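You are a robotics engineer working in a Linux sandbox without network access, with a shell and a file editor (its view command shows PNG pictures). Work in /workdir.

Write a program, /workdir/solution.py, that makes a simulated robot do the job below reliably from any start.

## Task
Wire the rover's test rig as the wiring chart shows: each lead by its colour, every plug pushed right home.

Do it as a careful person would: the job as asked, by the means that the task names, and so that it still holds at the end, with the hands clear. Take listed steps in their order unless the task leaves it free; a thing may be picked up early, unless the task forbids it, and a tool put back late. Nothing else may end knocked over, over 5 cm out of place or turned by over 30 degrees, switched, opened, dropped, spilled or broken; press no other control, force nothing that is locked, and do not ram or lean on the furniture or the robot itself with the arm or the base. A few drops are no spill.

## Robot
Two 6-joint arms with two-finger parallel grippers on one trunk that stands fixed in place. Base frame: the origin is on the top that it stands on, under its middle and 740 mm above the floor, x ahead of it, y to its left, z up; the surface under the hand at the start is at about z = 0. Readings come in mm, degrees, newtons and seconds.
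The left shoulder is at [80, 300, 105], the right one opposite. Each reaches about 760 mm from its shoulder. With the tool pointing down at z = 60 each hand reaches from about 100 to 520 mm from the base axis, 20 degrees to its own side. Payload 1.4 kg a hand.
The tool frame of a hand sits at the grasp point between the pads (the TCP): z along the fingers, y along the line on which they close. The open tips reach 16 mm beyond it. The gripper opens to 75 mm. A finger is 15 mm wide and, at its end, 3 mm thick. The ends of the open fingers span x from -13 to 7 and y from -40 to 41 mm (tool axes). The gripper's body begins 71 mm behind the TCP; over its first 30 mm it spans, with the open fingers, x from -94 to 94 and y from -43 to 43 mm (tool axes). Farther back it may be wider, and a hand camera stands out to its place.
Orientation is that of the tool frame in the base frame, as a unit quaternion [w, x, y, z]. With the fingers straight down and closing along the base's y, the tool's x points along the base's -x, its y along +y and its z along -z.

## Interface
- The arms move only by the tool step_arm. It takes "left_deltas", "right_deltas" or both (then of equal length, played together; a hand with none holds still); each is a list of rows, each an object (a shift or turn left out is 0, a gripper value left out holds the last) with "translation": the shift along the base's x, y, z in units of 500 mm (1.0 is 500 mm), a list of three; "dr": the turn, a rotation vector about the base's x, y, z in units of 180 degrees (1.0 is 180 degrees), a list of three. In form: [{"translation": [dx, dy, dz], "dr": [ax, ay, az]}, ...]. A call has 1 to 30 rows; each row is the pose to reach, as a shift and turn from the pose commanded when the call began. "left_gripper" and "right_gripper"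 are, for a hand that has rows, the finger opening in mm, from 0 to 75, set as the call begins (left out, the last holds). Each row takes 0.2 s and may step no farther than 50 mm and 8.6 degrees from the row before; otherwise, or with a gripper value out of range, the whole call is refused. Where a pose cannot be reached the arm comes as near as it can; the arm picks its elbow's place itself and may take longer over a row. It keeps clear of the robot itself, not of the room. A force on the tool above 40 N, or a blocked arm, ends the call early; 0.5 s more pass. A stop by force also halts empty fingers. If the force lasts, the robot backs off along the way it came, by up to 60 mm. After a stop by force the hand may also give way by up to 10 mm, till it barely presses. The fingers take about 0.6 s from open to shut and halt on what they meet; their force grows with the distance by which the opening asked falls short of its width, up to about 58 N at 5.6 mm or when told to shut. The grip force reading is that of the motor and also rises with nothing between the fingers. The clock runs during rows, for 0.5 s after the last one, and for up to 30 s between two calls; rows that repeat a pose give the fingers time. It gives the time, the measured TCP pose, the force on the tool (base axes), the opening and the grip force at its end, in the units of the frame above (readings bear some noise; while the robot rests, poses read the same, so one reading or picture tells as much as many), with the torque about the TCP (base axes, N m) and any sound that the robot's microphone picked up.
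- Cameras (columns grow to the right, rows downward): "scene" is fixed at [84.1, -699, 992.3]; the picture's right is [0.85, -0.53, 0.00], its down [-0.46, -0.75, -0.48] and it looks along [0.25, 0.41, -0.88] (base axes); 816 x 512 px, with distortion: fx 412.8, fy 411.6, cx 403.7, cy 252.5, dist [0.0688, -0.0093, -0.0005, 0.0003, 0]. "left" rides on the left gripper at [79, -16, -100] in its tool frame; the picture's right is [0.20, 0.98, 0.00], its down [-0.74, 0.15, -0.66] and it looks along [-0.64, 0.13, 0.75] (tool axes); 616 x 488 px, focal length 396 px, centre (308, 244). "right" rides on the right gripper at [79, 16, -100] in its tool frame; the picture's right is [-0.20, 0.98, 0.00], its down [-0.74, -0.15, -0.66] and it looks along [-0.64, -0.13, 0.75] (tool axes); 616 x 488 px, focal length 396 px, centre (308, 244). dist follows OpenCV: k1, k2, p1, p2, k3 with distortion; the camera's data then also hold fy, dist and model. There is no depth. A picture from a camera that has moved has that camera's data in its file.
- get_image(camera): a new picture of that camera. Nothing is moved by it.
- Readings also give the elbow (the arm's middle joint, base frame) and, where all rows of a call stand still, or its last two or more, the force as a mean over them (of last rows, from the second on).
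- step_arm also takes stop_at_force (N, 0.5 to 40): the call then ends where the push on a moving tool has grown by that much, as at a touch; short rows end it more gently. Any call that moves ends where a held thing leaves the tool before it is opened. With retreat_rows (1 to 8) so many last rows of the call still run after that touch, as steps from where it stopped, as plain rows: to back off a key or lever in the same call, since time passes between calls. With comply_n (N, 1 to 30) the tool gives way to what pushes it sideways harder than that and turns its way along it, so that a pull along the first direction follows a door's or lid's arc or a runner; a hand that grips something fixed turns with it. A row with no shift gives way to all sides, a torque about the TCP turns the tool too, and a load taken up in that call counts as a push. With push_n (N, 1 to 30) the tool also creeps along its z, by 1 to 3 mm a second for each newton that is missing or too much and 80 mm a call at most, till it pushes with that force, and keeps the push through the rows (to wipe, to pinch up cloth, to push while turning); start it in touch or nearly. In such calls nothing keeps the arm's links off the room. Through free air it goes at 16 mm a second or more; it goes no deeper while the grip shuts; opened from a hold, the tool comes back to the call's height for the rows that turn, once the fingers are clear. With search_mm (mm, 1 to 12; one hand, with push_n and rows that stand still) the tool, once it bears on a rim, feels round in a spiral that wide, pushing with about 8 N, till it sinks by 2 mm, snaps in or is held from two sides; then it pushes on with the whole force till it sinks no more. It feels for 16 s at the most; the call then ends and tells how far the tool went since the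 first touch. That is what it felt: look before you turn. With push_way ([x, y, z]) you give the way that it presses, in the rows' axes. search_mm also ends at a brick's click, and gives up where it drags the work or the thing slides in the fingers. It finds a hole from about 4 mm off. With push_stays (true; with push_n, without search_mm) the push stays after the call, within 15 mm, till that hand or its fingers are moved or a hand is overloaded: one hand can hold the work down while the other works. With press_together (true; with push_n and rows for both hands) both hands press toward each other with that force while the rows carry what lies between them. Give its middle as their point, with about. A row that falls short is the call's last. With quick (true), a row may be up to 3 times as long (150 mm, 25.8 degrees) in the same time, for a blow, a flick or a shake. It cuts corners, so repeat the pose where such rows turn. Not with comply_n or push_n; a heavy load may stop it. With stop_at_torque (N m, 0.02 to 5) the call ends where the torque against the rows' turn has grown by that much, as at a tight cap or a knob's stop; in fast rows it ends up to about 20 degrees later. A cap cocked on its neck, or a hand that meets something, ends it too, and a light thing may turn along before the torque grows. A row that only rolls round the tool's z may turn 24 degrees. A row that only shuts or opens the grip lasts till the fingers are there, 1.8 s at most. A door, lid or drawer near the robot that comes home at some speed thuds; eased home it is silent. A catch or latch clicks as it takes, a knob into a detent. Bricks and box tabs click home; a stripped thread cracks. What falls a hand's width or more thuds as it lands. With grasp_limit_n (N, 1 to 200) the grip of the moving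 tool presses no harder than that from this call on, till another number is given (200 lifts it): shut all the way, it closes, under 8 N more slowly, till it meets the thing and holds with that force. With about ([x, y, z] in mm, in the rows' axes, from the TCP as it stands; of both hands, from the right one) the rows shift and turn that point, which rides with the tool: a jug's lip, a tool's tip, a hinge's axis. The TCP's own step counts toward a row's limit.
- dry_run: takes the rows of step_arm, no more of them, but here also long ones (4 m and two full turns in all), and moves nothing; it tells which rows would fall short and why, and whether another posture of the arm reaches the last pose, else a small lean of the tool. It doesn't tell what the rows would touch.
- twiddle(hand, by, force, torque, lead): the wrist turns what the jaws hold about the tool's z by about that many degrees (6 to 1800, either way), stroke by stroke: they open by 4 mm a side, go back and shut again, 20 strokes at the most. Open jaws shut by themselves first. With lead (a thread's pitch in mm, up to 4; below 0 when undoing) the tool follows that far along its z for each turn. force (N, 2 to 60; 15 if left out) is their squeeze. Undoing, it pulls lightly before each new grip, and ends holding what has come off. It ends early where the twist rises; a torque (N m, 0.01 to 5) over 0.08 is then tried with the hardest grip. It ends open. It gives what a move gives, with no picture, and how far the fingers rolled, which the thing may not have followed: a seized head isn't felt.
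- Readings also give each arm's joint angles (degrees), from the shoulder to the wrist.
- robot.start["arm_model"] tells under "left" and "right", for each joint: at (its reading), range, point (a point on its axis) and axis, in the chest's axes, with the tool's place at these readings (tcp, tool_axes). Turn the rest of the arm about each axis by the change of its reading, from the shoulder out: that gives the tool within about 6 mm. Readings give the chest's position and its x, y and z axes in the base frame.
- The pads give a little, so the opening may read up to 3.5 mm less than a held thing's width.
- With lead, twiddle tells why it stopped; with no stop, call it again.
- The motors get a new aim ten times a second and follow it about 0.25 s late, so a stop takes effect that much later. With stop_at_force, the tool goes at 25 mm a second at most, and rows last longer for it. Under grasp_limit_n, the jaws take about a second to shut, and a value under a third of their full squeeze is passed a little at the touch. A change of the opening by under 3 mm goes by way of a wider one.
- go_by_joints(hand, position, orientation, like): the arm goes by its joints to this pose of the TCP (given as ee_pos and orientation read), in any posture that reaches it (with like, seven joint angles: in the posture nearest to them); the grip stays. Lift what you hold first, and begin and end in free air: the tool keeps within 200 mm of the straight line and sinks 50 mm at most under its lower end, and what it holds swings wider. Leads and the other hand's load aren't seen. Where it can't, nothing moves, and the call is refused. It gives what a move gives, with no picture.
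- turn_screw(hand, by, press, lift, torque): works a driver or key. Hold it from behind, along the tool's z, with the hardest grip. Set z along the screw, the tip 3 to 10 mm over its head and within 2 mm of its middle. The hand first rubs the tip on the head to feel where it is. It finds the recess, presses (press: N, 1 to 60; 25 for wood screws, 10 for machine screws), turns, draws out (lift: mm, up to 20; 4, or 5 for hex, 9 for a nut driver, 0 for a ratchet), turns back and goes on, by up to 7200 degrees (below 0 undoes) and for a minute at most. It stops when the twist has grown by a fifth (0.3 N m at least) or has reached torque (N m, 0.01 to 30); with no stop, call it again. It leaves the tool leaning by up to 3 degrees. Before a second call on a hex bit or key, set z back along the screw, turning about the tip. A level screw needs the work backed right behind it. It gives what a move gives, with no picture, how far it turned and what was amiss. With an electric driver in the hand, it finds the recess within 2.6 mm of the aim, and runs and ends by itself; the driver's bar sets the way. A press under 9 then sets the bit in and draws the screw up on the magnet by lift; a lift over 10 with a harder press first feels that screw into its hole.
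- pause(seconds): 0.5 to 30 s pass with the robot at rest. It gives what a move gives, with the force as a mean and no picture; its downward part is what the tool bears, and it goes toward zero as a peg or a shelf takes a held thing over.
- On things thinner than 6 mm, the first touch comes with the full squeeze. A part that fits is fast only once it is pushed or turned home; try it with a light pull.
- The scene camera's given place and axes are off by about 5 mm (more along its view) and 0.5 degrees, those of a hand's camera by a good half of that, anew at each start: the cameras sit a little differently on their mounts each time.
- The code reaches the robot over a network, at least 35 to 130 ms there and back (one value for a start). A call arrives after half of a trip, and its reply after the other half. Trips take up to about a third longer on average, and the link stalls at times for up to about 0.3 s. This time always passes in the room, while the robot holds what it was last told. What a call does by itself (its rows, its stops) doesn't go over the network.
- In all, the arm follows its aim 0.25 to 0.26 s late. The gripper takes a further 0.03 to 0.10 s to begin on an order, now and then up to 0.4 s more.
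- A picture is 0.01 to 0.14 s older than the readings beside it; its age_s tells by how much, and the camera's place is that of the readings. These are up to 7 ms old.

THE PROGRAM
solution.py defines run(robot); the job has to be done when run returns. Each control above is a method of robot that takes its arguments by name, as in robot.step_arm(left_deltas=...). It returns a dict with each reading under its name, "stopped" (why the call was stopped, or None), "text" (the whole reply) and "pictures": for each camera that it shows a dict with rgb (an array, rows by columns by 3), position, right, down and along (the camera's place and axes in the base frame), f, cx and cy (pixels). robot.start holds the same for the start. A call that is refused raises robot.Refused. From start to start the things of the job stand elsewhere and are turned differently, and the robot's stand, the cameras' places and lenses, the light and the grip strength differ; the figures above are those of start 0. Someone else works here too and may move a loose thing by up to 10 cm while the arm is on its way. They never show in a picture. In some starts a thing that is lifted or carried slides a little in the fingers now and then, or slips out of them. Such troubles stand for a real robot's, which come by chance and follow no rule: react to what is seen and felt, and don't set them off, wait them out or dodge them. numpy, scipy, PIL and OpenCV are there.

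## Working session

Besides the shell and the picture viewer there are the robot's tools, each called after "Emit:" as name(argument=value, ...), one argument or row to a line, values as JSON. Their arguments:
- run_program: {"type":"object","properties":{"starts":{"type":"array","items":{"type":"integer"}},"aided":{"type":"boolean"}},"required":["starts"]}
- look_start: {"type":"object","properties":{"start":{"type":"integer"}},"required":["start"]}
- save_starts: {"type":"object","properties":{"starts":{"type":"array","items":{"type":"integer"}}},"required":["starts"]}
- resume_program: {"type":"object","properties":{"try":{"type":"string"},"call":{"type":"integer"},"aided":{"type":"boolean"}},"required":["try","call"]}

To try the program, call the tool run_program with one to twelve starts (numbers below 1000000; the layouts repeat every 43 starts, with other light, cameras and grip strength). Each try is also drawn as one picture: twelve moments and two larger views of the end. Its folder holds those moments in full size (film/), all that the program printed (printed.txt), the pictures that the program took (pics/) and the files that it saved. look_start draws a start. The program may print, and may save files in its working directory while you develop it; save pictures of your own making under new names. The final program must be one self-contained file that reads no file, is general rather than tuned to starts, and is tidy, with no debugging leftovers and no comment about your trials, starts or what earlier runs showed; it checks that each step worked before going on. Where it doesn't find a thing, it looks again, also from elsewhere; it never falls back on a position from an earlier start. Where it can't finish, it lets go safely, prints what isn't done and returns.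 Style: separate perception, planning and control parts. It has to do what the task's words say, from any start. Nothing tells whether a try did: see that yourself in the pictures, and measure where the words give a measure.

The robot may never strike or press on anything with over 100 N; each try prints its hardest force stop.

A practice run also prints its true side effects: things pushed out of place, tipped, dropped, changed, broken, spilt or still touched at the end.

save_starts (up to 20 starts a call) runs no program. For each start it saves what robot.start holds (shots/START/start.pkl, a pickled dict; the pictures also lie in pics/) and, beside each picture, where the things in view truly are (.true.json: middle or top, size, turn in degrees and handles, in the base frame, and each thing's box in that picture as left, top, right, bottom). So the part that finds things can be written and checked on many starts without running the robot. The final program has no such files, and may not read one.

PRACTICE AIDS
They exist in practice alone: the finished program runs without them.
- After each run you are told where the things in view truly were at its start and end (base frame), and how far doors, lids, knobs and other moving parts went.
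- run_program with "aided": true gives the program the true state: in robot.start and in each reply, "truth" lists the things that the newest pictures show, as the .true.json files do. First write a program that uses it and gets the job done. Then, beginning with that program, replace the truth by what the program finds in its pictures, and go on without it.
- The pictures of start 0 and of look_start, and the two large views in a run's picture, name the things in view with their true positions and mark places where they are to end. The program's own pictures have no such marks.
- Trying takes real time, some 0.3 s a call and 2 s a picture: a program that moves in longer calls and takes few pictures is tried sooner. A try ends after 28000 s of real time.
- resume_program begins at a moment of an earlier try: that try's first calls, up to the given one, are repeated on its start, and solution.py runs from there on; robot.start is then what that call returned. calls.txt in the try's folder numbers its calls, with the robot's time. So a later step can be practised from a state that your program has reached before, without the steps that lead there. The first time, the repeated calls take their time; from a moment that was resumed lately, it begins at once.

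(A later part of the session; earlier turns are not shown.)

```bash
cd /workdir; cat src/32* src/34*
```

```text
# ======================================================================================
# Perception: the rig
# ======================================================================================
# The rig's frame lies on the table under the hub's middle socket: x along the hub from A
# to E, y from the hub to the devices.

TOP = 39.5
PLATE_TOP = 15.5
PLATE_HALF, PLATE_FRONT, PLATE_BACK = 170, -41, 160
HUB_HALF, HUB_FRONT, HUB_BACK = 95, -28, 15
SOCKETS = np.array([[(i - 2) * pitch, row, TOP] for pitch, row in ((36, 0), (66, 82)) for i in range(5)])
SOCKET_NAMES = ("A", "B", "C", "D", "E", "LEFT MOTOR", "RANGE SENSOR", "TILT SENSOR", "LIGHT STRIP", "RIGHT MOTOR")
LABELS = np.array([s + vec(0, -17, 0) for s in SOCKETS[:5]]
                  + [s + vec(half, -17, 0) for s in SOCKETS[5:] for half in (-9, 9)])
MARKS = np.vstack([SOCKETS, LABELS])
RING_RADIUS = 2.55
CELL = 0.5
LABEL_GRID = grid(np.arange(-9, 9.1, CELL), np.arange(-8, 8.1, CELL))


def ring_score(grey):
    """How much each cell of a top view looks like the middle of a socket's bright ring."""
    def mean(image, weights):
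        return cv2.filter2D(image, -1, (weights / weights.sum()).astype(np.float32))
    cells = grid(*[np.arange(-7, 7.1, CELL)] * 2)
    radius, angle = np.linalg.norm(cells, axis=2), angle_of(cells[..., 1], cells[..., 0])
    light = np.log(grey + 12)
    contrasts = []
    for middle in range(0, 360, 45):
        sector = np.clip(1 - np.abs(wrap(angle - middle)) / 45, 0, 1)
        contrasts.append(mean(light, sector * np.exp(-((radius - RING_RADIUS) / 0.5) ** 2))
                         - mean(light, sector * np.exp(-((radius - 4.6) / 0.7) ** 2)))
    around = 1. * ((radius > 4.3) & (radius < 6.5))
    clutter = np.sqrt(np.maximum(mean(light ** 2, around) - mean(light, around) ** 2, 0))
    return np.sort(contrasts, axis=0)[:4].mean(axis=0) - 2 * clutter


def ring_middle(view, rig, spot):
    """A ring's middle in the rig's frame, refined from a spot near it."""
    cells = grid(*[np.arange(-30, 31) * 0.2] * 2)
    radius = np.linalg.norm(cells, axis=2)[8:-8, 8:-8]
    ring = np.exp(-((radius - RING_RADIUS) / 0.55) ** 2) - 0.5 * np.exp(-((radius - 3.8) / 0.55) ** 2)
    light = np.log(view.sample(view.grey, rig.at(spot + cells)) + 12)
    match = cv2.matchTemplate(light, (ring - ring.mean()).astype(np.float32), cv2.TM_CCORR)
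    return spot + np.r_[(fine_peak(match, *cv2.minMaxLoc(match)[3]) - 8) * 0.2, 0]


def consensus(candidates, tolerance):
    """The largest set of (mark, spot) candidates that one shift, turn and slight scaling explains."""
    if len(candidates) < 3:
        return []
    index = np.array([mark for mark, _ in candidates])
    model = MARKS[index, 0] + 1j * MARKS[index, 1]
    seen = np.array([complex(*spot[:2]) for _, spot in candidates])
    a, b = np.nonzero(np.triu(np.abs(model[:, None] - model) > 30))
    factor = (seen[b] - seen[a]) / (model[b] - model[a])
    sound = (np.abs(np.abs(factor) - 1) < 0.15) & (np.abs(np.angle(factor, deg=True)) < 50)
    if not sound.any():
        return []
    miss = np.abs(seen[a[sound], None] + factor[sound, None] * (model - model[a[sound], None]) - seen)
    best = miss[np.argmax(np.clip(1 - (miss / tolerance) ** 2, 0, 1).sum(axis=1))]
    return list({index[i]: candidates[i] for i in np.argsort(-best) if best[i] < tolerance}.values())


class RigMarks:
    """Finds the socket rings, and the printed labels once it has seen them."""

    def __init__(self):
        self.labels = {}

    def learn(self, view, rig):
        """Keep each label's look from the sharpest picture that shows it whole."""
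        for i, middle in enumerate(LABELS):
            points = rig.at(middle + LABEL_GRID)
            if view.sample(view.clear, points).min() < 1:
                continue
            area = abs(cv2.contourArea(view.project(points[[0, 0, -1, -1], [0, -1, -1, 0]]).astype(np.float32)))
            if area > self.labels.get(i, (0, None))[0]:
                self.labels[i] = area, view.sample(view.grey, points)

    def find(self, view, rig, reach):
        """The marks seen within `reach` of where they are expected: their indices and pixels."""
        corner = vec(-165 - reach, -32 - reach, TOP)
        size = int((330 + 2 * reach) / CELL), int((127 + 2 * reach) / CELL)
        grey, clear = (view.top_view(image, Pose(rig.at(corner), rig.R), CELL, size)
                       for image in (view.grey, view.clear))
        rings = [corner + vec(*cell, 0) * CELL for cell in peaks(ring_score(grey) * (clear > 0.99), 8, 20, 0.05)]
        candidates = [(i, spot) for i, socket in enumerate(SOCKETS) for spot in rings if norm(spot - socket) < reach]
        half = np.array(LABEL_GRID.shape[1::-1]) // 2
        for i, (_, label) in self.labels.items():
            middle = np.round((LABELS[i] - corner)[:2] / CELL).astype(int)
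            low = middle - half - int(reach / CELL)
            high = middle + half + int(reach / CELL) + 1
            match = cv2.matchTemplate(grey[low[1]:high[1], low[0]:high[0]], label, cv2.TM_CCOEFF_NORMED)
            for col, row in peaks(match, 8, 1 if reach < 20 else 4, 0.8 if reach < 20 else 0.6):
                spot = corner + np.r_[(fine_peak(match, col, row) + low + half) * CELL, 0]
                if view.sample(view.clear, rig.at(spot + LABEL_GRID)).mean() > 0.97:
                    candidates.append((len(SOCKETS) + i, spot))
        if reach < 20:
            found = consensus(candidates, 2) or [(i, spot) for i, spot in candidates if i >= len(SOCKETS)]
        else:
            found = consensus(candidates, 5)
        spots = [ring_middle(view, rig, spot) if i < len(SOCKETS) else spot for i, spot in found]
        return np.array([i for i, _ in found], int), view.project(rig.at(np.reshape(spots, (-1, 3))))


class Calibration:
    """A Kalman filter over the rig's pose and over what lies between each arm's readings and its tool."""

    OFFSET, SLACK, FOOT_SHIFT, FOOT_TURN, TOOL_SHIFT, TOOL_TURN = (
        slice(0, 6), slice(6, 12), slice(12, 15), slice(15, 18), slice(18, 21), slice(21, 24))
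    ARM_SPREAD = np.r_[2, 1.5, 2, 2.5, 2.5, 3, [0.22] * 6, [5] * 3, [0.7] * 3, [2.5] * 3, [0.4] * 3]
    RIG_SPREAD = vec(150, 150, 30)
    ARM = {"left": np.arange(3, 27), "right": np.arange(27, 51)}
    PIXEL_NOISE = 0.3

    def __init__(self):
        self.state = np.zeros(51)
        self.covariance = np.diag(np.r_[self.RIG_SPREAD, self.ARM_SPREAD, self.ARM_SPREAD] ** 2)
        self.last_joints = {side: np.zeros(6) for side in SIDES}

    @property
    def rig(self):
        return self._rig(self.state)

    def guess_rig(self, pose):
        self.state[:3] = pose.p[0], pose.p[1], heading(pose.R[:, 0])

    def tool(self, side, joints, state=None):
        """The tool's true pose at these joint readings."""
        foot, offset, tool = self._errors(side, self.state if state is None else state)
        return foot @ forward(side, joints + offset) @ tool

    def joints(self, side, pose):
        """The joint readings at which the tool truly has this pose, or None."""
        foot, offset, tool = self._errors(side, self.state)
        q = inverse(side, foot.inverse() @ pose @ tool.inverse())
        return None if q is None else q - offset

    def update(self, view, marks, pixels, rig_moved=False):
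        """Take in the marks seen in a picture; tell whether they made sense."""
        used = np.r_[0, 1, 2, self.ARM[view.side]]
        state, covariance = self._aged(view, rig_moved)

        def predict(x):
            camera = self.tool(view.side, view.joints, x) @ view.mount
            return view.project(self._rig(x).at(MARKS[marks]), camera).ravel()

        x, noise = state.copy(), np.full(2 * len(marks), self.PIXEL_NOISE)
        for step in range(5):
            expected = predict(x)
            miss = pixels.ravel() - expected
            if step > 1:
                noise = self.PIXEL_NOISE * np.maximum(1, np.linalg.norm(miss.reshape(-1, 2), axis=1) / 0.6).repeat(2)
            slope = np.zeros((len(miss), len(x)))
            slope[:, used] = np.array([(predict(x + 0.01 * np.eye(len(x))[i]) - expected) / 0.01 for i in used]).T
            gain = covariance @ slope.T @ np.linalg.inv(slope @ covariance @ slope.T + np.diag(noise ** 2))
            x = state + gain @ (miss + slope @ (x - state))
        change = (x - state)[used]
        surprise = change @ np.linalg.solve(covariance[np.ix_(used, used)], change)
        if np.median(np.abs(pixels.ravel() - predict(x))) > 1 or surprise > 150:
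            return False
        self.state, self.covariance = x, covariance - gain @ slope @ covariance
        self.last_joints[view.side] = view.joints
        return True

    def _aged(self, view, rig_moved):
        """The estimate before a picture: the joints' slack is drawn anew as they move, and the rig may creep."""
        slack = self.ARM[view.side][self.SLACK]
        kept = np.ones(len(self.state))
        kept[slack] = 0.9 * np.exp(-np.abs(view.joints - self.last_joints[view.side]) / 2)
        fresh = np.zeros(len(self.state))
        fresh[slack] = (1 - kept[slack] ** 2) * self.ARM_SPREAD[self.SLACK] ** 2
        fresh[:3] = (self.RIG_SPREAD if rig_moved else vec(0.3, 0.3, 0.1)) ** 2
        return self.state * kept, self.covariance * np.outer(kept, kept) + np.diag(fresh)

    @staticmethod
    def _rig(state):
        return Pose(vec(state[0], state[1], 0), rot_z(state[2]))

    def _errors(self, side, state):
        x = state[self.ARM[side]]
        foot = Pose.placing(FOOT[side], FOOT[side] + x[self.FOOT_SHIFT], rot(x[self.FOOT_TURN]))
        return foot, x[self.OFFSET] + x[self.SLACK], Pose(x[self.TOOL_SHIFT], rot(x[self.TOOL_TURN]))


# ======================================================================================
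# Perception: loose plugs
# ======================================================================================
# Places on a plug are told by their distance behind the body's front face.

COLOURS = ("red", "green", "blue", "yellow", "white")
PIN_LENGTH, PIN_RADIUS, BODY_RADIUS = 14, 1.75, 6
GRIP_SPOT = 16
# Stretches of a plug's outline: place, radius, and angle round from where the pin shows.
STRETCHES = [[(s, r, way * 90) for s, r in stretch] for way in (-1, 1) for stretch in (
    ((2, 6), (9, 6), (16, 6), (23, 6)), ((30.5, 3.3), (34, 2.8), (39, 1.65), (44, 1.65)))]
OUTLINE = np.vstack(STRETCHES + [[(0.3, 6, angle) for angle in (-50, -32, 32, 50)]])
# The blend of logarithms of red, green and blue in which a colour stands out by about one.
BLENDS = {"red": (2.5, -2.5, 0), "green": (-3, 3, 0), "blue": (-2, 0, 2), "yellow": (0.5, 2, -2.5), "white": (0, 0, 4)}


@dataclass(eq=False)
class Plug:
    """Where a plug is to be gripped, and the way its pin points."""
    colour: str
    middle: np.ndarray
    axis: np.ndarray
    score: float = 0.

    def point(self, behind):
        return self.middle + np.multiply.outer(GRIP_SPOT - np.asarray(behind, float), self.axis)

    @property
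    def tip(self):
        return self.point(-PIN_LENGTH)

    @property
    def yaw(self):
        return heading(self.axis)

    @property
    def dip(self):
        return float(np.degrees(np.arcsin(np.clip(-self.axis[2], -1, 1))))


def plug_axis(yaw, dip):
    return np.stack([cos(yaw) * cos(dip), sin(yaw) * cos(dip), -sin(dip)], axis=-1)


def resting_height(dip):
    """How high the grip spot is of a plug that rests on its body or on its pin."""
    on_body = BODY_RADIUS * cos(dip) + np.maximum(GRIP_SPOT * sin(dip), (GRIP_SPOT - 25) * sin(dip))
    return np.maximum(on_body, PIN_RADIUS + (GRIP_SPOT + PIN_LENGTH - PIN_RADIUS) * sin(dip))


def ramp(values, low, high):
    return np.clip((values - low) / (high - low), 0, 1)


def surroundings(view):
    """The picture with small things and the gripper painted over."""
    small, clear = (cv2.resize(image, None, fx=0.25, fy=0.25, interpolation=cv2.INTER_AREA)
                    for image in (view.rgb, view.clear))
    hidden = cv2.dilate((clear < 1).astype(np.uint8), np.ones((3, 3)))
    filled = cv2.inpaint(small.astype(np.uint8), hidden, 3, cv2.INPAINT_TELEA)
    return cv2.resize(cv2.medianBlur(filled, 19), view.grey.shape[::-1]).astype(np.float32)


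def colour_map(view, colour):
    """How surely each pixel shows this colour. White is a narrow thing, of no other colour, that is bright in blue."""
    if not view.maps:
        red, green, blue = view.light.transpose(2, 0, 1)
        ground_red, _, ground_blue = np.log(surroundings(view) + 6).transpose(2, 0, 1)
        shade = np.clip(ground_red - ground_blue - 0.55, 0, 0.45)
        warm, cool = red - 0.3 * shade - green, blue + 0.7 * shade - green
        maps = [ramp(warm, 0.42, 0.8), ramp(-np.maximum(warm, cool), 0.02, 0.22),
                ramp(cool - warm, 0, 0.3) * ramp(cool, 0, 0.12),
                ramp(-cool, 0.8, 1.2) * ramp(warm, -0.15, 0) * ramp(warm, 0.65, 0.5)]
        plain = (1 - np.max(maps, axis=0)) * view.clear
        ground = cv2.morphologyEx(np.where(plain > 0.5, blue, blue.max()), cv2.MORPH_OPEN,
                                  cv2.getStructuringElement(cv2.MORPH_ELLIPSE, (45, 45)))
        maps.append(ramp(blue - ground, 0.05, 0.2) * plain)
        view.maps = {name: (share * view.clear).astype(np.float32) for name, share in zip(COLOURS, maps)}
    return view.maps[colour]


def colour_of(view, points):
    """The colour of each row of points, by its place in COLOURS; what has no other colour counts as white."""
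    shares = [view.sample(colour_map(view, colour), points).mean(axis=1) for colour in COLOURS[:-1]]
    return np.argmax(shares + [np.full(len(points), 0.25)], axis=0)


def shows(view, plug):
    return view.sample(view.clear, plug.point([[-3, 4, 12, 20, 28, 36]])).min() > 0.5


def outline_contrast(view, colour, middles, axes, gap):
    """For each of many placings of a plug, how plainly each stretch of its outline shows, from 0 to 1."""
    behind, radius, angle = OUTLINE.T[:, :, None]
    axes, sight = axes[:, None], units(middles - view.camera.p)[:, None]
    aside = units(np.cross(sight, axes))
    ahead, squash = np.cross(aside, sight), np.abs((sight * axes).sum(axis=2, keepdims=True))
    edges = middles[:, None] + (GRIP_SPOT - behind) * axes + radius * (sin(angle) * aside + cos(angle) * squash * ahead)
    outward = np.where(np.abs(angle) == 90, sin(angle) * aside, ahead) * gap
    blend = view.light @ np.float32(BLENDS[colour])
    steps = view.sample(blend, edges - outward) - view.sample(blend, edges + outward)
    shown = np.tanh(np.maximum(steps, 0)) * view.sample(view.clear, edges + outward)
    coloured = view.sample(colour_map(view, colour), edges - outward * np.minimum(radius, 2.5) / gap)
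    return shown.reshape(len(middles), -1, 4).mean(axis=2) * ramp(coloured.mean(axis=1, keepdims=True), 0.2, 0.8)


def likeness(contrasts):
    """A plug shows all round its outline."""
    return np.sqrt(contrasts.mean(axis=1) * np.sort(contrasts, axis=1)[:, :2].mean(axis=1)) * (
        0.6 + 0.4 * ramp(contrasts[:, -1], 0, 0.5))


def fit_plug(views, plug, tethered):
    """Fit a plug that rests on the table to its pictures; the last picture is trusted to be placed right."""
    eye, chance = views[-1].camera.p, np.random.default_rng(0)
    frame = np.array([level(plug.yaw), level(plug.yaw + 90), unit(plug.middle - eye)])
    usual_dip, dip_doubt = (15, 30) if tethered else (0, 3)
    mean, spread = np.zeros(8), np.diag(vec(3, 2, 6, 6, 12 if tethered else 1, 2, 2, 2) ** 2)
    for gap in (2.5, 2, 1.6, 1.3, 1, 0.8, 0.8, 0.8, 0.8, 0.8):
        tries = chance.multivariate_normal(mean, spread, 500)
        middles, dips = plug.middle + tries[:, :3] @ frame, plug.dip + tries[:, 4]
        axes = plug_axis(plug.yaw + tries[:, 3], dips)
        doubts = np.c_[(middles[:, 2] - resting_height(dips)) / 8, (dips - usual_dip) / dip_doubt, tries[:, 5:] / 3]
        scores = sum(outline_contrast(view, plug.colour, middles + tries[:, 5:] * (view is not views[-1]), axes, gap)
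                     .mean(axis=1) for view in views) - 0.01 * (doubts ** 2).sum(axis=1)
        best = tries[np.argsort(-scores)[:50]]
        mean, spread = best.mean(axis=0), 1.3 * np.cov(best.T)
    middle, axis = plug.middle + mean[:3] @ frame, plug_axis(plug.yaw + mean[3], plug.dip + mean[4])
    score = likeness(outline_contrast(views[-1], plug.colour, middle[None], axis[None], 1))[0]
    return Plug(plug.colour, middle, axis, float(score))


def find_plugs(view, colour, is_open, tethered):
    """The loose plugs of a colour in a picture, best first; `is_open` tells where one can lie."""
    blob = cv2.morphologyEx((colour_map(view, colour) > 0.5).astype(np.uint8), cv2.MORPH_CLOSE, np.ones((9, 9)))
    thickness = cv2.distanceTransform(blob, cv2.DIST_L2, 5)
    pixels = np.argwhere(thickness > 2)[:, ::-1]
    spots = view.on_level(pixels, BODY_RADIUS)
    distances = np.linalg.norm(spots - view.camera.p, axis=1)
    kept = (distances < 480) & (np.abs(thickness[thickness > 2] * distances / view.f - 7) < 4) & is_open(spots)
    pixels = pixels[kept][np.unique(np.round(spots[kept] / 2.2), axis=0, return_index=True)[1]]
    if not len(pixels):
        return []
    rough = []
    for yaw, dip in product(range(0, 360, 12), (0, 22, 42) if tethered else (0,)):
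        middles, axis = view.on_level(pixels, resting_height(dip)), plug_axis(yaw, dip)
        sideways = np.abs(units(middles - view.camera.p) @ axis) < 0.86
        scores = likeness(outline_contrast(view, colour, middles, axis[None], 2.5)) * sideways
        rough += [Plug(colour, middles[i], axis, scores[i]) for i in np.nonzero(scores > 0.3)[0]]
    found = distinct((fit_plug([view], plug, tethered) for plug in distinct(rough, 90)[:8]), 180)
    return [plug for plug in found if plug.score > (0.55 if colour == "white" else 0.4)]


def distinct(plugs, turn):
    """The best of each cluster of plugs that lie together and within a turn of each other, best first."""
    kept = []
    for plug in sorted(plugs, key=lambda plug: -plug.score):
        if all(norm((plug.middle - other.middle)[:2]) > 14 or abs(wrap(plug.yaw - other.yaw)) > turn for other in kept):
            kept.append(plug)
    return kept
```

```bash
cd /workdir; cat src/35* src/36* src/50*
```

```text
# ======================================================================================
# Perception: a plug in the hand
# ======================================================================================
# A held plug is told in the tool's frame. Its slant is the angle from the fingers to its pin,
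# above zero toward the camera.

GRIP_POINT = vec(1, 0, 10.5)      # between the pads
TIP_BALL, FRONT_RIM = PIN_RADIUS - PIN_LENGTH, 0.8
# Edges as the camera sees them from behind: place, radius, angle round from the camera's side, and kind.
FLANK, RIM, BALL = range(3)
EDGES = np.array([(s, r, way * 90, FLANK) for way in (-1, 1) for s, r in
                  [(s, 6) for s in range(2, 25, 3)] + [(31, 3.2), (33, 2.95), (35, 2.7), (-11, 1.75), (-9, 1.75)]]
                 + [(FRONT_RIM, 6, angle, RIM) for angle in range(-66, 67, 11)]
                 + [(28, 4.5, angle, RIM) for angle in (-110, -60, -30, 0, 30, 60, 110)]
                 + [(36, 2.55, angle, RIM) for angle in (-120, -40, 0, 40, 120)]
                 + [(TIP_BALL, PIN_RADIUS, angle, BALL) for angle in (-55, -30, -10, 10, 30, 55)])


def slant_of(held):
    return float(angle_of(held.axis[0], held.axis[2]))


def grip_spot(held):
    """How far behind its front the pads hold a plug."""
    return GRIP_SPOT + (held.middle - GRIP_POINT) @ held.axis


def uprighted(axes, held):
    """The tool axes nearest to these that point a held plug straight down."""
    return rot(np.degrees(np.cross(axes @ held.axis, -UP))) @ axes


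def edge_pixels(view, middles, axes):
    """For each of many placings of a plug in the hand, pixels on its edges and the normals there."""
    behind, radius, angle, kind = EDGES.T[:, :, None]
    axis = axes[:, None]
    centres = middles[:, None] + (GRIP_SPOT - behind) * axis
    sight = units(centres - view.mount.p)
    aside = units(np.cross(sight, axis))
    spindle = np.where(kind == BALL, sight, axis)
    radial = cos(angle) * np.cross(aside, spindle) + sin(angle) * aside
    points = centres + radius * radial
    pixels = view.project(points, view.mount)
    tangents = np.where(kind == FLANK, axis, np.cross(spindle, radial))
    ways = units(view.project(points + 0.1 * tangents, view.mount) - pixels)
    return pixels, ways[..., ::-1] * vec(1, -1)


def edge_strength(views, pixels, normals, step):
    """The change of colour across edges at these pixels, as a mean over pictures."""
    def change(view):
        near, far = (cv2.remap(view.smooth, (pixels + way * step * normals).astype(np.float32), None, cv2.INTER_LINEAR)
                     for way in (-1, 1))
        return np.linalg.norm(far - near, axis=-1)
    return np.mean([change(view) for view in views], axis=0)


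def edge_match(view, held):
    """How strongly a picture shows the edges of a held plug."""
    return np.minimum(edge_strength([view], *edge_pixels(view, held.middle[None], held.axis[None]), 0.7), 30).mean()


def fit_held(views, colour, pivot, doubt, slants=range(-24, 57, 4)):
    """A plug that sits alike in all these pictures, its axis within about `doubt` of the pivot.

    Its score is the share of its edges that are seen.
    """
    sight = unit((pivot - views[0].mount.p) * vec(1, 0, 1))

    def placed(x):
        slant, along, aside, skew, away = np.atleast_2d(x).T[:, :, None]
        axes = sin(slant) * vec(1, 0, 0) + cos(slant) * UP + sin(skew) * vec(0, 1, 0)
        return pivot + along * axes + aside * vec(0, 1, 0) + away * doubt * sight, axes

    aways = (-1.5, 0, 1.5) if doubt > 1 else (0,)
    tries = np.array(list(product(slants, np.arange(-14, 14, 0.7), (-0.8, 0, 0.8), [0], aways)))
    scores = [np.minimum(edge_strength(views, *edge_pixels(views[0], *placed(some)), 1.5), 40).mean(axis=1)
              for some in np.split(tries, len(slants))]
    x = tries[np.argmax(scores)]
    for reach in (3, 2, 1.5, 1.5):
        (pixels,), (normals,) = edge_pixels(views[0], *placed(x))
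        offsets = np.linspace(-reach, reach, 31)
        profiles = edge_strength(views, pixels + offsets[:, None, None] * normals, normals, 0.7)
        best = offsets[profiles.argmax(axis=0)]
        weights = ramp(profiles.max(axis=0), 4, 20) * (np.abs(best) < reach)

        def misfit(x):
            misses = ((edge_pixels(views[0], *placed(x))[0][0] - pixels) * normals).sum(axis=1) - best
            return np.r_[weights * misses / 0.6, x[2:]]
        x = least_squares(misfit, x, loss="soft_l1").x
    (middle,), (axis,) = placed(x)
    return Plug(colour, middle, unit(axis), float((weights * (np.abs(best) < 1.2)).mean()))


def standing_gap(view, colour, hole):
    """How far a plug stands proud of its socket, by the height where its rims show best; None if it is not made out."""
    places = np.array(list(product((-0.5, 0, 0.5), np.arange(-1.5, 8, 0.25))))
    middles = hole + np.outer(places[:, 0], view.tool.R[:, 1]) + np.outer(places[:, 1] + GRIP_SPOT, UP)
    pixels, normals = edge_pixels(view, view.tool.local(middles), np.tile(-view.tool.R[2], (len(places), 1)))
    clear = cv2.remap(view.clear, pixels.astype(np.float32), None, cv2.INTER_LINEAR)
    seen = ramp(edge_strength([view], pixels, normals, 0.8), 5, 40) * clear
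    scores = seen[:, EDGES[:, 0] > 0].mean(axis=1)
    best = np.argmax(scores + seen[:, EDGES[:, 0] == FRONT_RIM].mean(axis=1))
    flank = middles[best] + np.outer((-10, -6, -2, 2), UP) + 5 * unit((view.camera.p - hole) * vec(1, 1, 0))
    coloured = colour == "white" or view.sample(colour_map(view, colour), flank[None]).mean() > 0.3
    return float(places[best, 1]) if coloured and scores[best] > 0.28 else None


# ======================================================================================
# Perception: the chart
# ======================================================================================
# The chart's frame lies under the middle of its front edge: x along the edge, z up the leaning card.

CHART_HALF, CHART_HEIGHT, CHART_LEAN = 210, 305, 30
CHART_DOTS = np.array([[(i - 2) * pitch, 0, up] for pitch, up in ((61.3, 82), (80.5, 201)) for i in range(5)], float)
DOT_RADIUS = 6.5


def chart_pose(x, y, yaw):
    return Pose(vec(x, y, 0), rot_z(yaw) @ rot_x(-CHART_LEAN))


def find_chart(view, guess):
    """The chart's pose near a guess, at which the most of its coloured dots are seen."""
    blobs = [(colour_map(view, colour) > 0.5).astype(np.uint8) for colour in COLOURS if colour != "white"]
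    thickness = np.max([cv2.distanceTransform(blob, cv2.DIST_L2, 5) for blob in blobs], axis=0)
    dotted = np.minimum(thickness * norm(guess.at(CHART_DOTS[2]) - view.camera.p) / view.f, DOT_RADIUS)
    best = vec(*guess.p[:2], heading(guess.R[:, 0]), 0)
    for steps, counts in (((9, 4, 4, 4), (10, 28, 5, 5)), ((3, 1, 1, 1), (5, 4, 4, 4))):
        xs, ys, yaws, rises = [middle + step * np.arange(-count, count + 1)
                               for middle, step, count in zip(best, steps, counts)]
        shifts = np.array(list(product(xs, ys, rises)))
        scores = np.array([view.sample(dotted, chart_pose(0, 0, yaw).at(CHART_DOTS) + shifts[:, None]).sum(axis=1)
                           for yaw in yaws])
        turn, shift = np.unravel_index(np.argmax(scores), scores.shape)
        best = vec(*shifts[shift, :2], yaws[turn], shifts[shift, 2])
    return chart_pose(*best[:3]).shifted(UP * best[3])


def dot_votes(view, chart):
    """For each of the chart's dots, a one under the colour that it is seen to have; None if the chart is not there."""
    patches = chart.at(CHART_DOTS[:, None] + [vec(cos(angle), 0, sin(angle)) * 3 for angle in range(0, 360, 10)])
    colours, shown = colour_of(view, patches), view.sample(view.clear, patches).min(axis=1) > 0.5
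    blank = shown & (colours == COLOURS.index("white"))
    if shown.sum() < 7 or max(blank[:5].sum(), blank[5:].sum()) > 1:
        return None
    return np.eye(len(COLOURS))[colours] * shown[:, None]


def wiring_of(votes, lead):
    """For each colour, the hub's socket and the device's socket, if one colour leads by so many votes at each dot."""
    ranked, colours = np.sort(votes, axis=1), votes.argmax(axis=1).tolist()
    if (ranked[:, -1] - ranked[:, -2]).min() < lead or len(set(colours[:5])) < 5 or len(set(colours[5:])) < 5:
        return None
    return {colour: (colours.index(i), colours.index(i, 5)) for i, colour in enumerate(COLOURS)}


# ======================================================================================
# Planning: the room
# ======================================================================================

LEAD_LENGTH = 292                 # from one plug's grip spot to the other's
ARCH_TOP, TOWING_TOP = 170, 105   # over seated leads, an empty hand and one that tows stay this high
ROOM_LEFT, ROOM_BACK = 600, 725   # the side wall from the rig's middle, the back wall from the robot
TABLE_FRONT = -30
POSTS = [(ORIGIN, 62, 80), (ORIGIN, 30, 900)] + [(FOOT[side], 66, 125) for side in SIDES]
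GRIP_OPENING, SOCKET_OPENING = 28, 21     # round a plug on the table, and round one on the rig
BOX_FRONT = 54
RIG_BOXES = ([((-PLATE_HALF, PLATE_FRONT, 0), (PLATE_HALF, PLATE_BACK, PLATE_TOP)),
              ((-HUB_HALF, HUB_FRONT, 0), (HUB_HALF, HUB_BACK, TOP))]
             + [((u - 23, BOX_FRONT, 0), (u + 23, 150, 43)) for u in SOCKETS[5:, 0]])
FINGER_BALLS = np.array([[2, 1, 13, 3], [-5, 1, 13, 3], [-4, 2, 0, 7], [-18, 2, -3, 8], [-4, 4, -18, 10],
                         [-32, 3, -15, 9], [-46, 4, -27, 11], [-8, 9, -42, 15], [-60, 5, -40, 13]], float)
PARKED_ARM = np.array([[(-100, -100, 0), (100, 100, 450)], [(0, -85, 230), (350, 85, 450)]], float)
HAND_BALLS = np.array([[x, y, -76, 24] for x in (-74, -42, -10) for y in (-22, 22)] + [[-44, 0, -120, 48]], float)


def box_distances(points, boxes):
    """Each point's distance from the nearest of some boxes, below zero inside."""
    low, high = np.array(boxes, float).transpose(1, 0, 2)
    beyond = np.maximum(low - points[:, None], points[:, None] - high)
    return (np.linalg.norm(np.maximum(beyond, 0), axis=2) + np.minimum(beyond.max(axis=2), 0)).min(axis=1)


def line_distances(points, start, end):
    shares = np.clip((points - start) @ (end - start) / norm(end - start) ** 2, 0, 1)
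    return np.linalg.norm(points - start - np.outer(shares, end - start), axis=1)


def post_distances(points, foot, radius, height):
    out, over = np.linalg.norm(points[:, :2] - foot[:2], axis=1) - radius, points[:, 2] - height
    return np.hypot(np.maximum(out, 0), np.maximum(over, 0)) + np.minimum(np.maximum(out, over), 0)


class Room:
    """What stands on the table, as far as it is known."""

    def __init__(self, calibration):
        self.calibration = calibration
        self.chart = None
        self.seated = {}
        self.plugs = {colour: [] for colour in COLOURS}

    @property
    def rig(self):
        return self.calibration.rig

    @property
    def likely_chart(self):
        """The chart stands behind the rig and faces the robot."""
        x, y, _ = self.rig.at(vec(0, (PLATE_FRONT + PLATE_BACK) / 2, 0))
        return chart_pose(x + 185, y, -90)

    def anchor(self, colour):
        """The socket that holds this lead, or None."""
        return next((socket for socket, held in self.seated.items() if held == colour), None)

    @property
    def side_wall(self):
        """How far left there is surely room: the wall stands clear of the rig, and of every lead."""
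        return max([self.rig.p[1] + ROOM_LEFT] + [end.middle[1] + 65 for ends in self.plugs.values() for end in ends])

    def is_open(self, spots):
        """Whether each spot is on the open table, where a loose plug can lie."""
        spots = np.reshape(spots, (-1, 3)) * vec(1, 1, 0)
        gaps = [box_distances(self.rig.local(spots), RIG_BOXES), self._chart_distances(spots) - 10,
                self._post_distances(spots), spots[:, 0] - TABLE_FRONT, ROOM_BACK - spots[:, 0],
                self.rig.p[1] + ROOM_LEFT + 60 - spots[:, 1]]
        return np.min(gaps, axis=0) > 10

    def in_sight(self, eye, spot):
        points = np.linspace(eye, spot + 5 * UP, 50)
        return np.min([self._chart_distances(points), self._rig_distances(points, 1), self._post_distances(points)]) > 0

    def distances(self, points):
        """How far points are from the rig with its seated plugs, the chart, the walls and the robot's posts."""
        return np.min([self._rig_distances(points), self._chart_distances(points) - 12, self._post_distances(points),
                       self.side_wall - points[:, 1], ROOM_BACK - points[:, 0]], axis=0)

    def gaps(self, side, q, towing=False, opening=GRIP_OPENING):
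        """The gap round an arm, and how far it is over the leads on the table and on the rig."""
        fingers = FINGER_BALLS + vec(0, BODY_RADIUS if towing else opening / 2, 0, 0)
        hand = np.vstack([fingers, fingers * vec(1, -1, 1, 1), HAND_BALLS, vec(86, 17 * MIRROR[side], -108, 26)])
        (shoulder, elbow, knuckle, wrist), tool = skeleton(side, q)
        true_tool = self.calibration.tool(side, q)
        middles = np.vstack([true_tool.at(hand[:, :3]), elbow, (elbow + knuckle) / 2, knuckle, wrist])
        radii = np.r_[hand[:, 3], 55, 35, 50, 45]
        other_arm = PARKED_ARM + FOOT[side] * vec(1, -1, 1)
        over_table = middles[:, 2] - radii
        gap = min((np.minimum(self.distances(middles), box_distances(middles, other_arm)) - radii).min(),
                  (line_distances(tool.at(hand[:, :3]), shoulder, elbow) - hand[:, 3]).min() - 35,
                  (over_table + np.where(radii < 20, 20, 0)).min())
        headroom = over_table.min() - 15
        if towing:
            plug = true_tool.at(GRIP_POINT[None])
            headroom = min(headroom, min(self.distances(plug)[0], plug[0, 2] - 5) - 34)
        if self.seated:
            ends = SOCKETS[list(self.seated)]
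            arches = [(ends.min(axis=0) - 15, np.r_[ends.max(axis=0)[:2] + 15, TOWING_TOP if towing else ARCH_TOP])]
            headroom = min(headroom, (box_distances(self.rig.local(middles), arches) - radii).min())
        return float(gap), float(headroom)

    def crowding(self, colour, spot):
        """How far a spot is from the other loose leads."""
        points = [np.linspace(ends[0].tip, ends[-1].tip if len(ends) > 1 else ends[0].point(200), 60)
                  for other, ends in self.plugs.items() if other != colour and ends]
        return np.linalg.norm(np.vstack(points)[:, :2] - spot[:2], axis=1).min() if points else np.inf

    def _rig_distances(self, points, first_box=0):
        plugs = [(SOCKETS[i] - 7, SOCKETS[i] + vec(7, 7, 38)) for i in self.seated]
        return box_distances(self.rig.local(points), RIG_BOXES[first_box:] + plugs)

    @staticmethod
    def _post_distances(points):
        return np.min([post_distances(points, *post) for post in POSTS], axis=0)

    def _chart_distances(self, points):
        if self.chart is None:
            return box_distances(self.likely_chart.local(points), [((-300, -25, -99), (300, 200, CHART_HEIGHT))])
        return box_distances(self.chart.local(points), [((-CHART_HALF, 0, -99), (CHART_HALF, 170, CHART_HEIGHT))])
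```

```bash
cd /workdir; cat src/52* src/60*
```

```text
# ======================================================================================
# Planning: poses and ways
# ======================================================================================
# A plug is picked up at a slant well below zero, and swivelled in the grip till the camera
# sees its pin and a hand that is tilted a little holds it upright.

WORK_SLANTS = (-4, 42)
TETHER, TAUT = 190, 235           # how far from its socket a lead's free end lies, and how far it can be taken
PIVOT = vec(3, 0, 10.5)           # where a swivelled plug's axis passes between the pads
SWIVEL_RADIUS, LAST_LEAN = 26, 20


@dataclass
class Grasp:
    side: str
    tilt: float
    pin_away: bool
    for_work: bool = True
    cost: float = 0.

    def pose(self, plug):
        return Pose.placing(GRIP_POINT, plug.middle, hand_axes(plug.yaw + (0 if self.pin_away else 180), self.tilt))

    def slant(self, plug):
        return self.tilt + (plug.dip - 90 if self.pin_away else 90 - plug.dip)


@dataclass
class Swivel:
    """The hand's way round a pin that bears on the foot of an upright face of the rig.

    The hand first goes ahead till the plug is nearly upright, and then tilts about the plug.
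    """
    corner: np.ndarray
    yaw: float
    slant: float
    last_tilt: float

    def poses(self):
        first_lean = np.clip(-10 - self.slant, LAST_LEAN + 5, 50)
        first_tilt = self.slant + first_lean
        stages = ([(lean, first_tilt) for lean in np.arange(first_lean, LAST_LEAN + 3, -8)]
                  + [(LAST_LEAN, tilt) for tilt in np.linspace(first_tilt, self.last_tilt, 7)])
        tip = self.corner - level(self.yaw) * PIN_RADIUS + UP * 5.5
        return [Pose.placing(PIVOT, tip - SWIVEL_RADIUS * plug_axis(self.yaw, 90 - lean), hand_axes(self.yaw, tilt))
                for lean, tilt in stages]


@dataclass
class Layout:
    """How a lead is laid out: the socket that is filled first, and where the other end is to lie."""
    socket: int
    free_end: Plug


class Planner:
    """Chooses poses and ways that the arms can take. A little chance makes a second try differ from the first."""

    def __init__(self, room):
        self.room, self.calibration = room, room.calibration
        self.chance = np.random.default_rng(0)

    def joints(self, side, pose, gap=2., in_passing=False, opening=GRIP_OPENING):
        """The joint readings for a pose that the arm can take with this gap round it, else None."""
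        q = self.calibration.joints(side, pose)
        if q is None or min((q - JOINT_MIN).min(), (JOINT_MAX - q).min()) < 3.5 or q[2] < 25:
            return None
        if norm(skeleton(side, q)[0][3, :2] - FOOT[side][:2]) < 45:
            return None
        room, headroom = self.room.gaps(side, q, opening=opening)
        return q if room >= gap and (headroom >= 0 or not in_passing) else None

    def can(self, side, *poses, **room):
        return all(self.joints(side, pose, **room) is not None for pose in poses)

    def cheapest(self, options, allowed, dither=0.3):
        """The cheapest of some (cost, option) pairs that is allowed, or None."""
        ranked = sorted(options, key=lambda option: option[0] + dither * self.chance.random())
        return next((option for _, option in ranked if allowed(option)), None)

    @staticmethod
    def aloft(q):
        """The joints of the arm drawn up and in, facing the way it does."""
        return vec(q[0], -2, 72, 80, 90, q[5])

    @staticmethod
    def hoisted(q):
        """The joints of the arm held so high that a lead hangs clear of everything."""
        return vec(q[0], -4, 52, 50, 90, 0)

    def route(self, side, start, goal, towed=None):
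        """Joint waypoints up from the start, across, and down to the goal; low for a hand that tows a lead."""
        detours = [] if towed else [[]]
        for height in (60, 90, 120, 150) if towed else (70, 120, 170, 210):
            up, down = (self.raised(side, q, height) for q in (start, goal))
            detours += [[up, down], [up, (up + down) / 2 + vec(0, 12, -16, 4, 0, 0), down]]
        if not towed:
            detours += [[up, *map(self.aloft, ends), down] for ends in ([goal], [start], [start, goal])]
        best, least = None, np.inf
        for detour in detours:
            risk = self._risk(side, [start, *detour, goal], towed)
            if risk < 0.9 * least - 30:
                best, least = detour, risk
            if least < 30:
                break
        return [*best, goal]

    def _risk(self, side, way, towed):
        """How much room a way lacks, summed over its length."""
        points = np.vstack([np.linspace(a, b, 3 + int(np.abs(b - a).max() / 3)) for a, b in zip(way, way[1:])])
        spots = np.array([forward(side, q).p for q in points])
        gap, headroom = np.array([self.room.gaps(side, q, towed is not None) for q in points]).T
        lack = 30 * np.maximum(-gap, 0) + 2 * np.maximum(8 - gap, 0) + np.maximum(-headroom, 0)
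        anchor = self.room.anchor(towed)
        if anchor is not None:
            lack += np.maximum(np.linalg.norm(spots - self.room.rig.at(SOCKETS[anchor] + 10 * UP), axis=1) - TAUT, 0)
        steps = np.linalg.norm(np.diff(spots, axis=0), axis=1) + np.abs(np.diff(points, axis=0)).max(axis=1)
        return (lack[1:] + lack[:-1]) @ steps / 2

    def raised(self, side, q, height):
        """The joints of the tool raised to a height, or as near it as the arm allows, tilting it if need be."""
        pose = self.calibration.tool(side, q)
        tries = (self.joints(side, Pose(pose.p + UP * rise, pose.R @ rot_y(tilt)), gap)
                 for gap in (0, -20) for rise in np.arange(height - pose.p[2], 0, -25) for tilt in (0, -8, 8, -16, 16))
        return next((higher for higher in tries if higher is not None), q)

    def hanging(self, side, spot):
        """The joints at which a held lead hangs just over a spot, or None."""
        place = vec(spot[0], spot[1], 335)
        tries = (self.joints(side, Pose(place, hand_axes(heading(spot - FOOT[side]), tilt)), 10)
                 for tilt in (50, 62, 38, 75, 25))
        return next((q for q in tries if q is not None), None)

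    def viewpoint(self, side, mount, spot, distance, facing=None, best_tilt=0):
        """A pose whose camera sees a spot beyond the fingertips, from about this far."""
        sight = mount.R @ unit(vec(0, -0.3, 1))
        ahead = heading(spot - FOOT[side]) if facing is None else facing
        options = [(abs(np.log(far)) * 5 + abs(tilt - best_tilt) / 14 + abs(turn) / (70 if facing is None else 25),
                    Pose.placing(mount.p + sight * distance * far, spot, hand_axes(ahead + turn, tilt)))
                   for far in (0.8, 1, 1.2, 1.5) for tilt in (-10, 0, 10, 20, 30, 42, 54)
                   for turn in (0, -25, 25, -50, 50, -80, 80, -120, 120, 180)]
        return self.cheapest(options, lambda pose: (
            pose.p[2] > 50 and self.joints(side, pose, 12, True) is not None
            and self.room.in_sight(pose.at(mount.p), spot)))

    def grasp(self, side, plug, for_work, ways=(True, False)):
        """The best way for an arm to pick a plug up, or None. For work, its pin must point away from the camera."""
        best_tilt = 22 - plug.dip
        options = []
        for pin_away, tilt in product((True,) if for_work else ways, (-18, -9, 0, 7, 14, 22, 28, 34, 40)):
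            grasp = Grasp(side, tilt, pin_away, for_work)
            grasp.cost = abs(tilt - (best_tilt if for_work else 5)) / (10 if for_work else 30)
            if not for_work or grasp.slant(plug) > -74:
                options.append((grasp.cost, grasp))

        def allowed(grasp):
            pose = grasp.pose(plug)
            return self.can(side, *[pose.shifted(UP * rise) for rise in (0, 50)])
        return self.cheapest(options, allowed)

    def regrasp(self, grasp, plug):
        """The same kind of grasp, for a plug that is now known better."""
        return self.grasp(grasp.side, plug, grasp.for_work, (grasp.pin_away,))

    def swivel(self, side, slant, spot, socket):
        """Where a plug that is held at this slant is best swivelled: near a spot, and not far from a socket."""
        rig = self.room.rig
        faces = [(vec(u, HUB_FRONT, PLATE_TOP + 3), 90) for u in range(-72, 73, 18)]
        for way in (-1, 1):
            faces += [(vec(way * u, PLATE_FRONT, 0), 90) for u in (120, 135, 150)]
            faces += [(vec(way * u, BOX_FRONT, PLATE_TOP + 3), 90) for u in (128, 140)]
            faces += [(vec(way * PLATE_HALF, v, 0), 90 + 90 * way) for v in (-20, 10)]
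        options = []
        for (corner, facing), turn, tilt in product(faces, (0, -15, 15, -28, 28), (34, 38, 29)):
            swivel = Swivel(rig.at(corner), heading(rig.R[:, 0]) + facing + turn, slant, tilt)
            stretch = max(0, norm(corner - SOCKETS[socket]) - 110)
            cost = norm(swivel.corner - spot) / 120 + stretch / 25 + (turn / 16) ** 2 + abs(34 - tilt) / 8
            options.append((cost, swivel))

        def allowed(swivel):
            poses = swivel.poses()
            return self.can(side, poses[0].shifted(UP * 40), poses[0], poses[-4], poses[-1],
                            poses[-1].shifted(UP * 25), opening=SOCKET_OPENING)
        return self.cheapest(options, allowed)

    def layout(self, side, colour, sockets):
        """The layout that leaves a lead's second plug easy to pick up, or None."""
        rig, room = self.room.rig, self.room
        seated = rig.at(SOCKETS[list(room.seated)] * vec(1, 1, 0))
        options = []
        for socket, yaw in product(sockets, range(0, 360, 10)):
            anchor = rig.at(SOCKETS[socket] * vec(1, 1, 0))
            end = Plug(colour, anchor + level(yaw) * TETHER + UP * BODY_RADIUS, level(yaw))
            gap = room.distances(end.point([-40, 0, 50])).min()
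            crossed = (line_distances(seated, anchor, end.middle) < 30).sum()
            if gap > 10:
                cost = max(0, 60 - gap) / 15 + max(0, 50 - room.crowding(colour, end.middle)) / 15 + crossed
                options.append((cost, Layout(socket, end)))

        def allowed(layout):
            end = layout.free_end
            if self.hanging(side, end.point(-70)) is None or not self._graspable(side, end):
                return False
            swivel = self.swivel(side, -60, end.middle, layout.socket)
            back = unit((end.middle - swivel.corner) * vec(1, 1, 0)) if swivel else ORIGIN
            return swivel is not None and (norm(end.middle - swivel.corner) < TAUT or self._graspable(
                side, Plug(colour, swivel.corner * vec(1, 1, 0) + back * TAUT + UP * BODY_RADIUS, back)))
        return self.cheapest(options, allowed, 0.6)

    def _graspable(self, side, plug):
        """Whether a plug can be taken for work, also if it comes to lie a little otherwise."""
        return all(self.grasp(side, Plug(plug.colour, plug.middle + plug.axis * shift, level(plug.yaw + turn)), True)
                   for shift, turn in ((-20, -18), (-20, 18), (25, -18), (25, 18)))

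    def upright(self, side, mount, held, socket):
        """Tool axes that hold a plug upright over a socket, with room to spare and the rig's marks in sight."""
        rig = self.room.rig
        hole = rig.at(SOCKETS[socket])
        options = []
        for turn, lean in product(range(-75, 76, 15), (0, -3, 3)):
            axes = hand_axes(heading(rig.R[:, 1]) + turn, slant_of(held) + lean)
            seen = (Pose.placing(held.tip, hole, axes) @ mount).local(rig.at(MARKS))
            in_sight = (np.abs(seen[:, :2] / seen[:, 2:] + vec(0, 0.2)) < vec(0.68, 0.36)).all(axis=1).sum()
            twist = abs(wrap(heading(rig.R[:, 1]) + turn - heading(hole - FOOT[side])))
            options.append((abs(turn) / 40 + twist / 60 + abs(lean) + max(0, 8 - in_sight) / 4, axes))
        for gap in (2, -3, -8):
            axes = self.cheapest(options, lambda axes: self.can(
                side, *[Pose.placing(held.tip, hole + UP * rise, axes) for rise in (-PIN_LENGTH, 5, 30)],
                gap=gap, opening=SOCKET_OPENING))
            if axes is not None:
                return axes
        return None

    def relay(self, worker, ends):
        """For a lead that the worker cannot take: which end to move, how, and where to lay it."""
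        rig = self.room.rig
        options = []
        for side, end in product(SIDES, ends):
            grasp = self.grasp(side, end, False)
            if grasp is None:
                continue
            other = next((e for e in ends if e is not end), None)
            tail = other.middle if other else end.point(GRIP_SPOT + LEAD_LENGTH)
            wing = np.sign(rig.local(end.middle)[0])
            for u, v, yaw in product(range(230, 500, 45), range(-190, 260, 45), range(0, 360, 20)):
                laid = Plug(end.colour, rig.at(vec(wing * u, v, BODY_RADIUS)), level(yaw))
                back = tail - laid.middle
                dragged = Plug(end.colour, laid.middle + unit(back) * min(norm(back), LEAD_LENGTH), unit(back))
                cost = (grasp.cost + norm(laid.middle - end.middle) / 150 + abs(wrap(yaw - heading(-back))) / 30
                        + max(0, LEAD_LENGTH - 20 - norm(back)) / 40 + (u - 230) / 300
                        + max(0, 20 - self.room.crowding(end.colour, end.middle)) / 8)
                options.append((cost, (end, grasp, laid, dragged if norm(back) > LEAD_LENGTH + 40 else None)))

        def handy(plug):
            further = Plug(plug.colour, plug.middle + 25 * unit(plug.middle - FOOT[worker]) * vec(1, 1, 0), plug.axis)
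            turned = [Plug(plug.colour, plug.middle, level(plug.yaw + turn)) for turn in (-20, 20)]
            return (self.room.crowding(plug.colour, plug.middle) > 35 and all(
                self.can(worker, Grasp(worker, 30, True).pose(p).shifted(UP * 30)) for p in [further] + turned))

        def possible(option):
            _, grasp, laid, _ = option
            pose = grasp.pose(laid)
            return self.can(grasp.side, pose, pose.shifted(UP * 50)) and self.room.distances(laid.tip[None])[0] > 25

        def helpful(option):
            return possible(option) and any(plug is not None and handy(plug) for plug in option[2:])

        halfway = [(norm(option[2].middle - FOOT[worker]) / 100 + cost / 3, option) for cost, option in options]
        return self.cheapest(options, helpful) or self.cheapest(halfway, possible, 2)


# ======================================================================================
# Control: the arms
# ======================================================================================

class Setback(Exception):
    """A step that did not work out; the job looks again and tries anew."""


class GiveUp(Exception):
    """Something without which the job cannot go on."""


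class Link:
    """The robot, with its latest readings and the sounds heard so far."""

    def __init__(self, robot):
        self.robot = robot
        self.reply = robot.start
        self.sounds = []

    def call(self, control, **arguments):
        try:
            reply = getattr(self.robot, control)(**arguments)
        except self.robot.Refused as refusal:
            raise Setback(f"a call was refused: {refusal}") from refusal
        self.sounds += [line for line in reply.get("text", "").splitlines() if "heard" in line]
        if control != "get_image":
            self.reply = reply
        return reply

    def count(self, sound):
        return sum(line.count(sound) for line in self.sounds)


class Arm:
    """Moves one arm through true poses, leading each joint by the lag that its friction causes."""

    LAG = vec(0.4, 0.9, 0.95, 1.0, 0.9, 0.75)
    ROW_SHIFT, ROW_TURN, ROWS = 40, 7.5, 30

    def __init__(self, link, side, calibration):
        self.link, self.side, self.calibration = link, side, calibration
        start = link.robot.start
        self.given_mount = tool_reading(start, side).inverse() @ camera_reading(start["pictures"][side])
        self.mount = self.given_mount
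        self.command = None
        self.yield_here()

    @property
    def joints(self):
        return inverse(self.side, tool_reading(self.link.reply, self.side))

    @property
    def pose(self):
        return self.calibration.tool(self.side, self.joints)

    @property
    def opening(self):
        return self.link.reply[self.side + "_gripper_width"]

    @property
    def squeeze(self):
        return self.link.reply[self.side + "_finger_force"]

    def joints_for(self, pose):
        q = self.calibration.joints(self.side, pose)
        if q is None:
            raise Setback("a pose is out of reach")
        return q

    def look(self):
        picture = self.link.call("get_image", camera=self.side)["pictures"][self.side]
        joints = inverse(self.side, camera_reading(picture) @ self.given_mount.inverse())
        view = View(picture, self.side, joints, self.mount, self.opening)
        view.tool = self.calibration.tool(self.side, joints)
        return view

    def yield_here(self):
        """Make the pose that the arm is in the commanded one."""
        reply, self.command = self.link.reply, self.joints
        self.link.call("go_by_joints", hand=self.side, position=list(reply[self.side + "_ee_pos"]),
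                       orientation=list(reply[self.side + "_orientation"]))

    def play(self, commands, opening=None, **options):
        """Send joint commands, a row for each at the least."""
        rows = []
        commands = [np.clip(command, JOINT_MIN + 1, JOINT_MAX - 1) for command in commands]
        for start, end in zip([self.command] + commands, commands):
            rows += self._rows_between(start, end)
        for first in range(0, len(rows), self.ROWS):
            batch = rows[first:first + self.ROWS]
            arguments = {self.side + "_deltas": self._deltas(batch), **options}
            if opening is not None:
                arguments[self.side + "_gripper"] = opening
            reply = self.link.call("step_arm", **arguments)
            self.command = batch[-1]
            if reply["stopped"] or "out of reach" in reply["text"]:
                self.yield_here()
                raise Setback(f"the {self.side} arm was stopped: {reply['stopped'] or 'out of reach'}")

    def rest(self, rows=2, opening=None, **options):
        self.play([self.command] * rows, opening, **options)

    def follow(self, targets, load=0., **options):
        """Go through joint readings, with a `load` added to the commands."""
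        q = self.joints
        lead = np.clip(self.command - q, -self.LAG, self.LAG)
        commands = []
        for target in targets:
            moved = np.abs(target - q) > 0.08
            lead = np.where(moved, self.LAG * np.sign(target - q), lead)
            q = np.where(moved, target, q)
            commands.append(target + lead + load)
        self.play(commands + commands[-1:] * 2, **options)

    def line(self, goal, about=ORIGIN, step=25, **options):
        """Go straight, by `step` a row."""
        start = self.pose
        count = 1 + int(max(norm(goal.at(about) - start.at(about)) / step, norm(turn_of(goal.R @ start.R.T)) / 6))
        self.follow([self.joints_for(start.towards(goal, (i + 1) / count, about)) for i in range(count)], **options)

    def settle(self, goal, about=ORIGIN, within=1.2):
        """Take out what the last move fell short by."""
        target = self.joints_for(goal)
        for _ in range(3):
            if norm(self.pose.at(about) - goal.at(about)) < within:
                return
            miss = target - self.joints
            taut = (self.command - self.joints) * np.sign(miss) > 0.5 * self.LAG
            command = np.where(taut, self.command + miss, target + 0.8 * self.LAG * np.sign(miss))
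            self.play([np.where(np.abs(miss) < 0.1, self.command, command)] * 2)

    def loading(self, point, force):
        """The command beyond the joints' readings that presses a point of the tool on with this force."""
        torque = np.degrees(jacobian(self.side, self.joints, point)).T @ force / 1000
        return np.degrees(torque / STIFFNESS)

    def press(self, point, way, axes):
        """Push a point of the tool along a way, harder and harder, till the caller has had enough.

        After each step, this yields its force and how far the point went in it.
        """
        start, gone = self.pose.at(point), 0.
        for force in (3, 7, 11, 15, 19):
            goal = Pose.placing(point, start + way * (gone + 2.5), axes)
            self.follow([self.joints_for(goal)], load=self.loading(point, way * force))
            before, gone = gone, (self.pose.at(point) - start) @ way
            yield force, gone - before

    def relax(self):
        self.play([self.joints] * 2)

    def open(self, opening):
        self.rest(3, opening, grasp_limit_n=200)

    def grip_firmly(self):
        self.rest(4, 0, grasp_limit_n=200)

    def grip_lightly(self):
        """Ease a firm grip, so that a plug can swivel between the pads."""
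        for _ in range(4):
            self.rest(3, grasp_limit_n=1)
            if self.squeeze < 7.5:
                return
            self.grip_firmly()
        raise Setback("the grip would not ease")

    @property
    def holds_plug(self):
        return 9 < self.opening < 12.8

    def _rows_between(self, start, end):
        count = 1
        while True:
            joints = [start + (end - start) * i / count for i in range(count + 1)]
            poses = [forward(self.side, q) for q in joints]
            worst = max(max(norm(b.p - a.p) / self.ROW_SHIFT, norm(turn_of(b.R @ a.R.T)) / self.ROW_TURN)
                        for a, b in zip(poses, poses[1:]))
            if worst <= 1:
                return joints[1:]
            count = int(count * worst) + 1

    def _deltas(self, rows):
        start = forward(self.side, self.command)
        return [{"translation": list((pose.p - start.p) / 500), "dr": list(turn_of(pose.R @ start.R.T) / 180)}
                for pose in (forward(self.side, q) for q in rows)]
```

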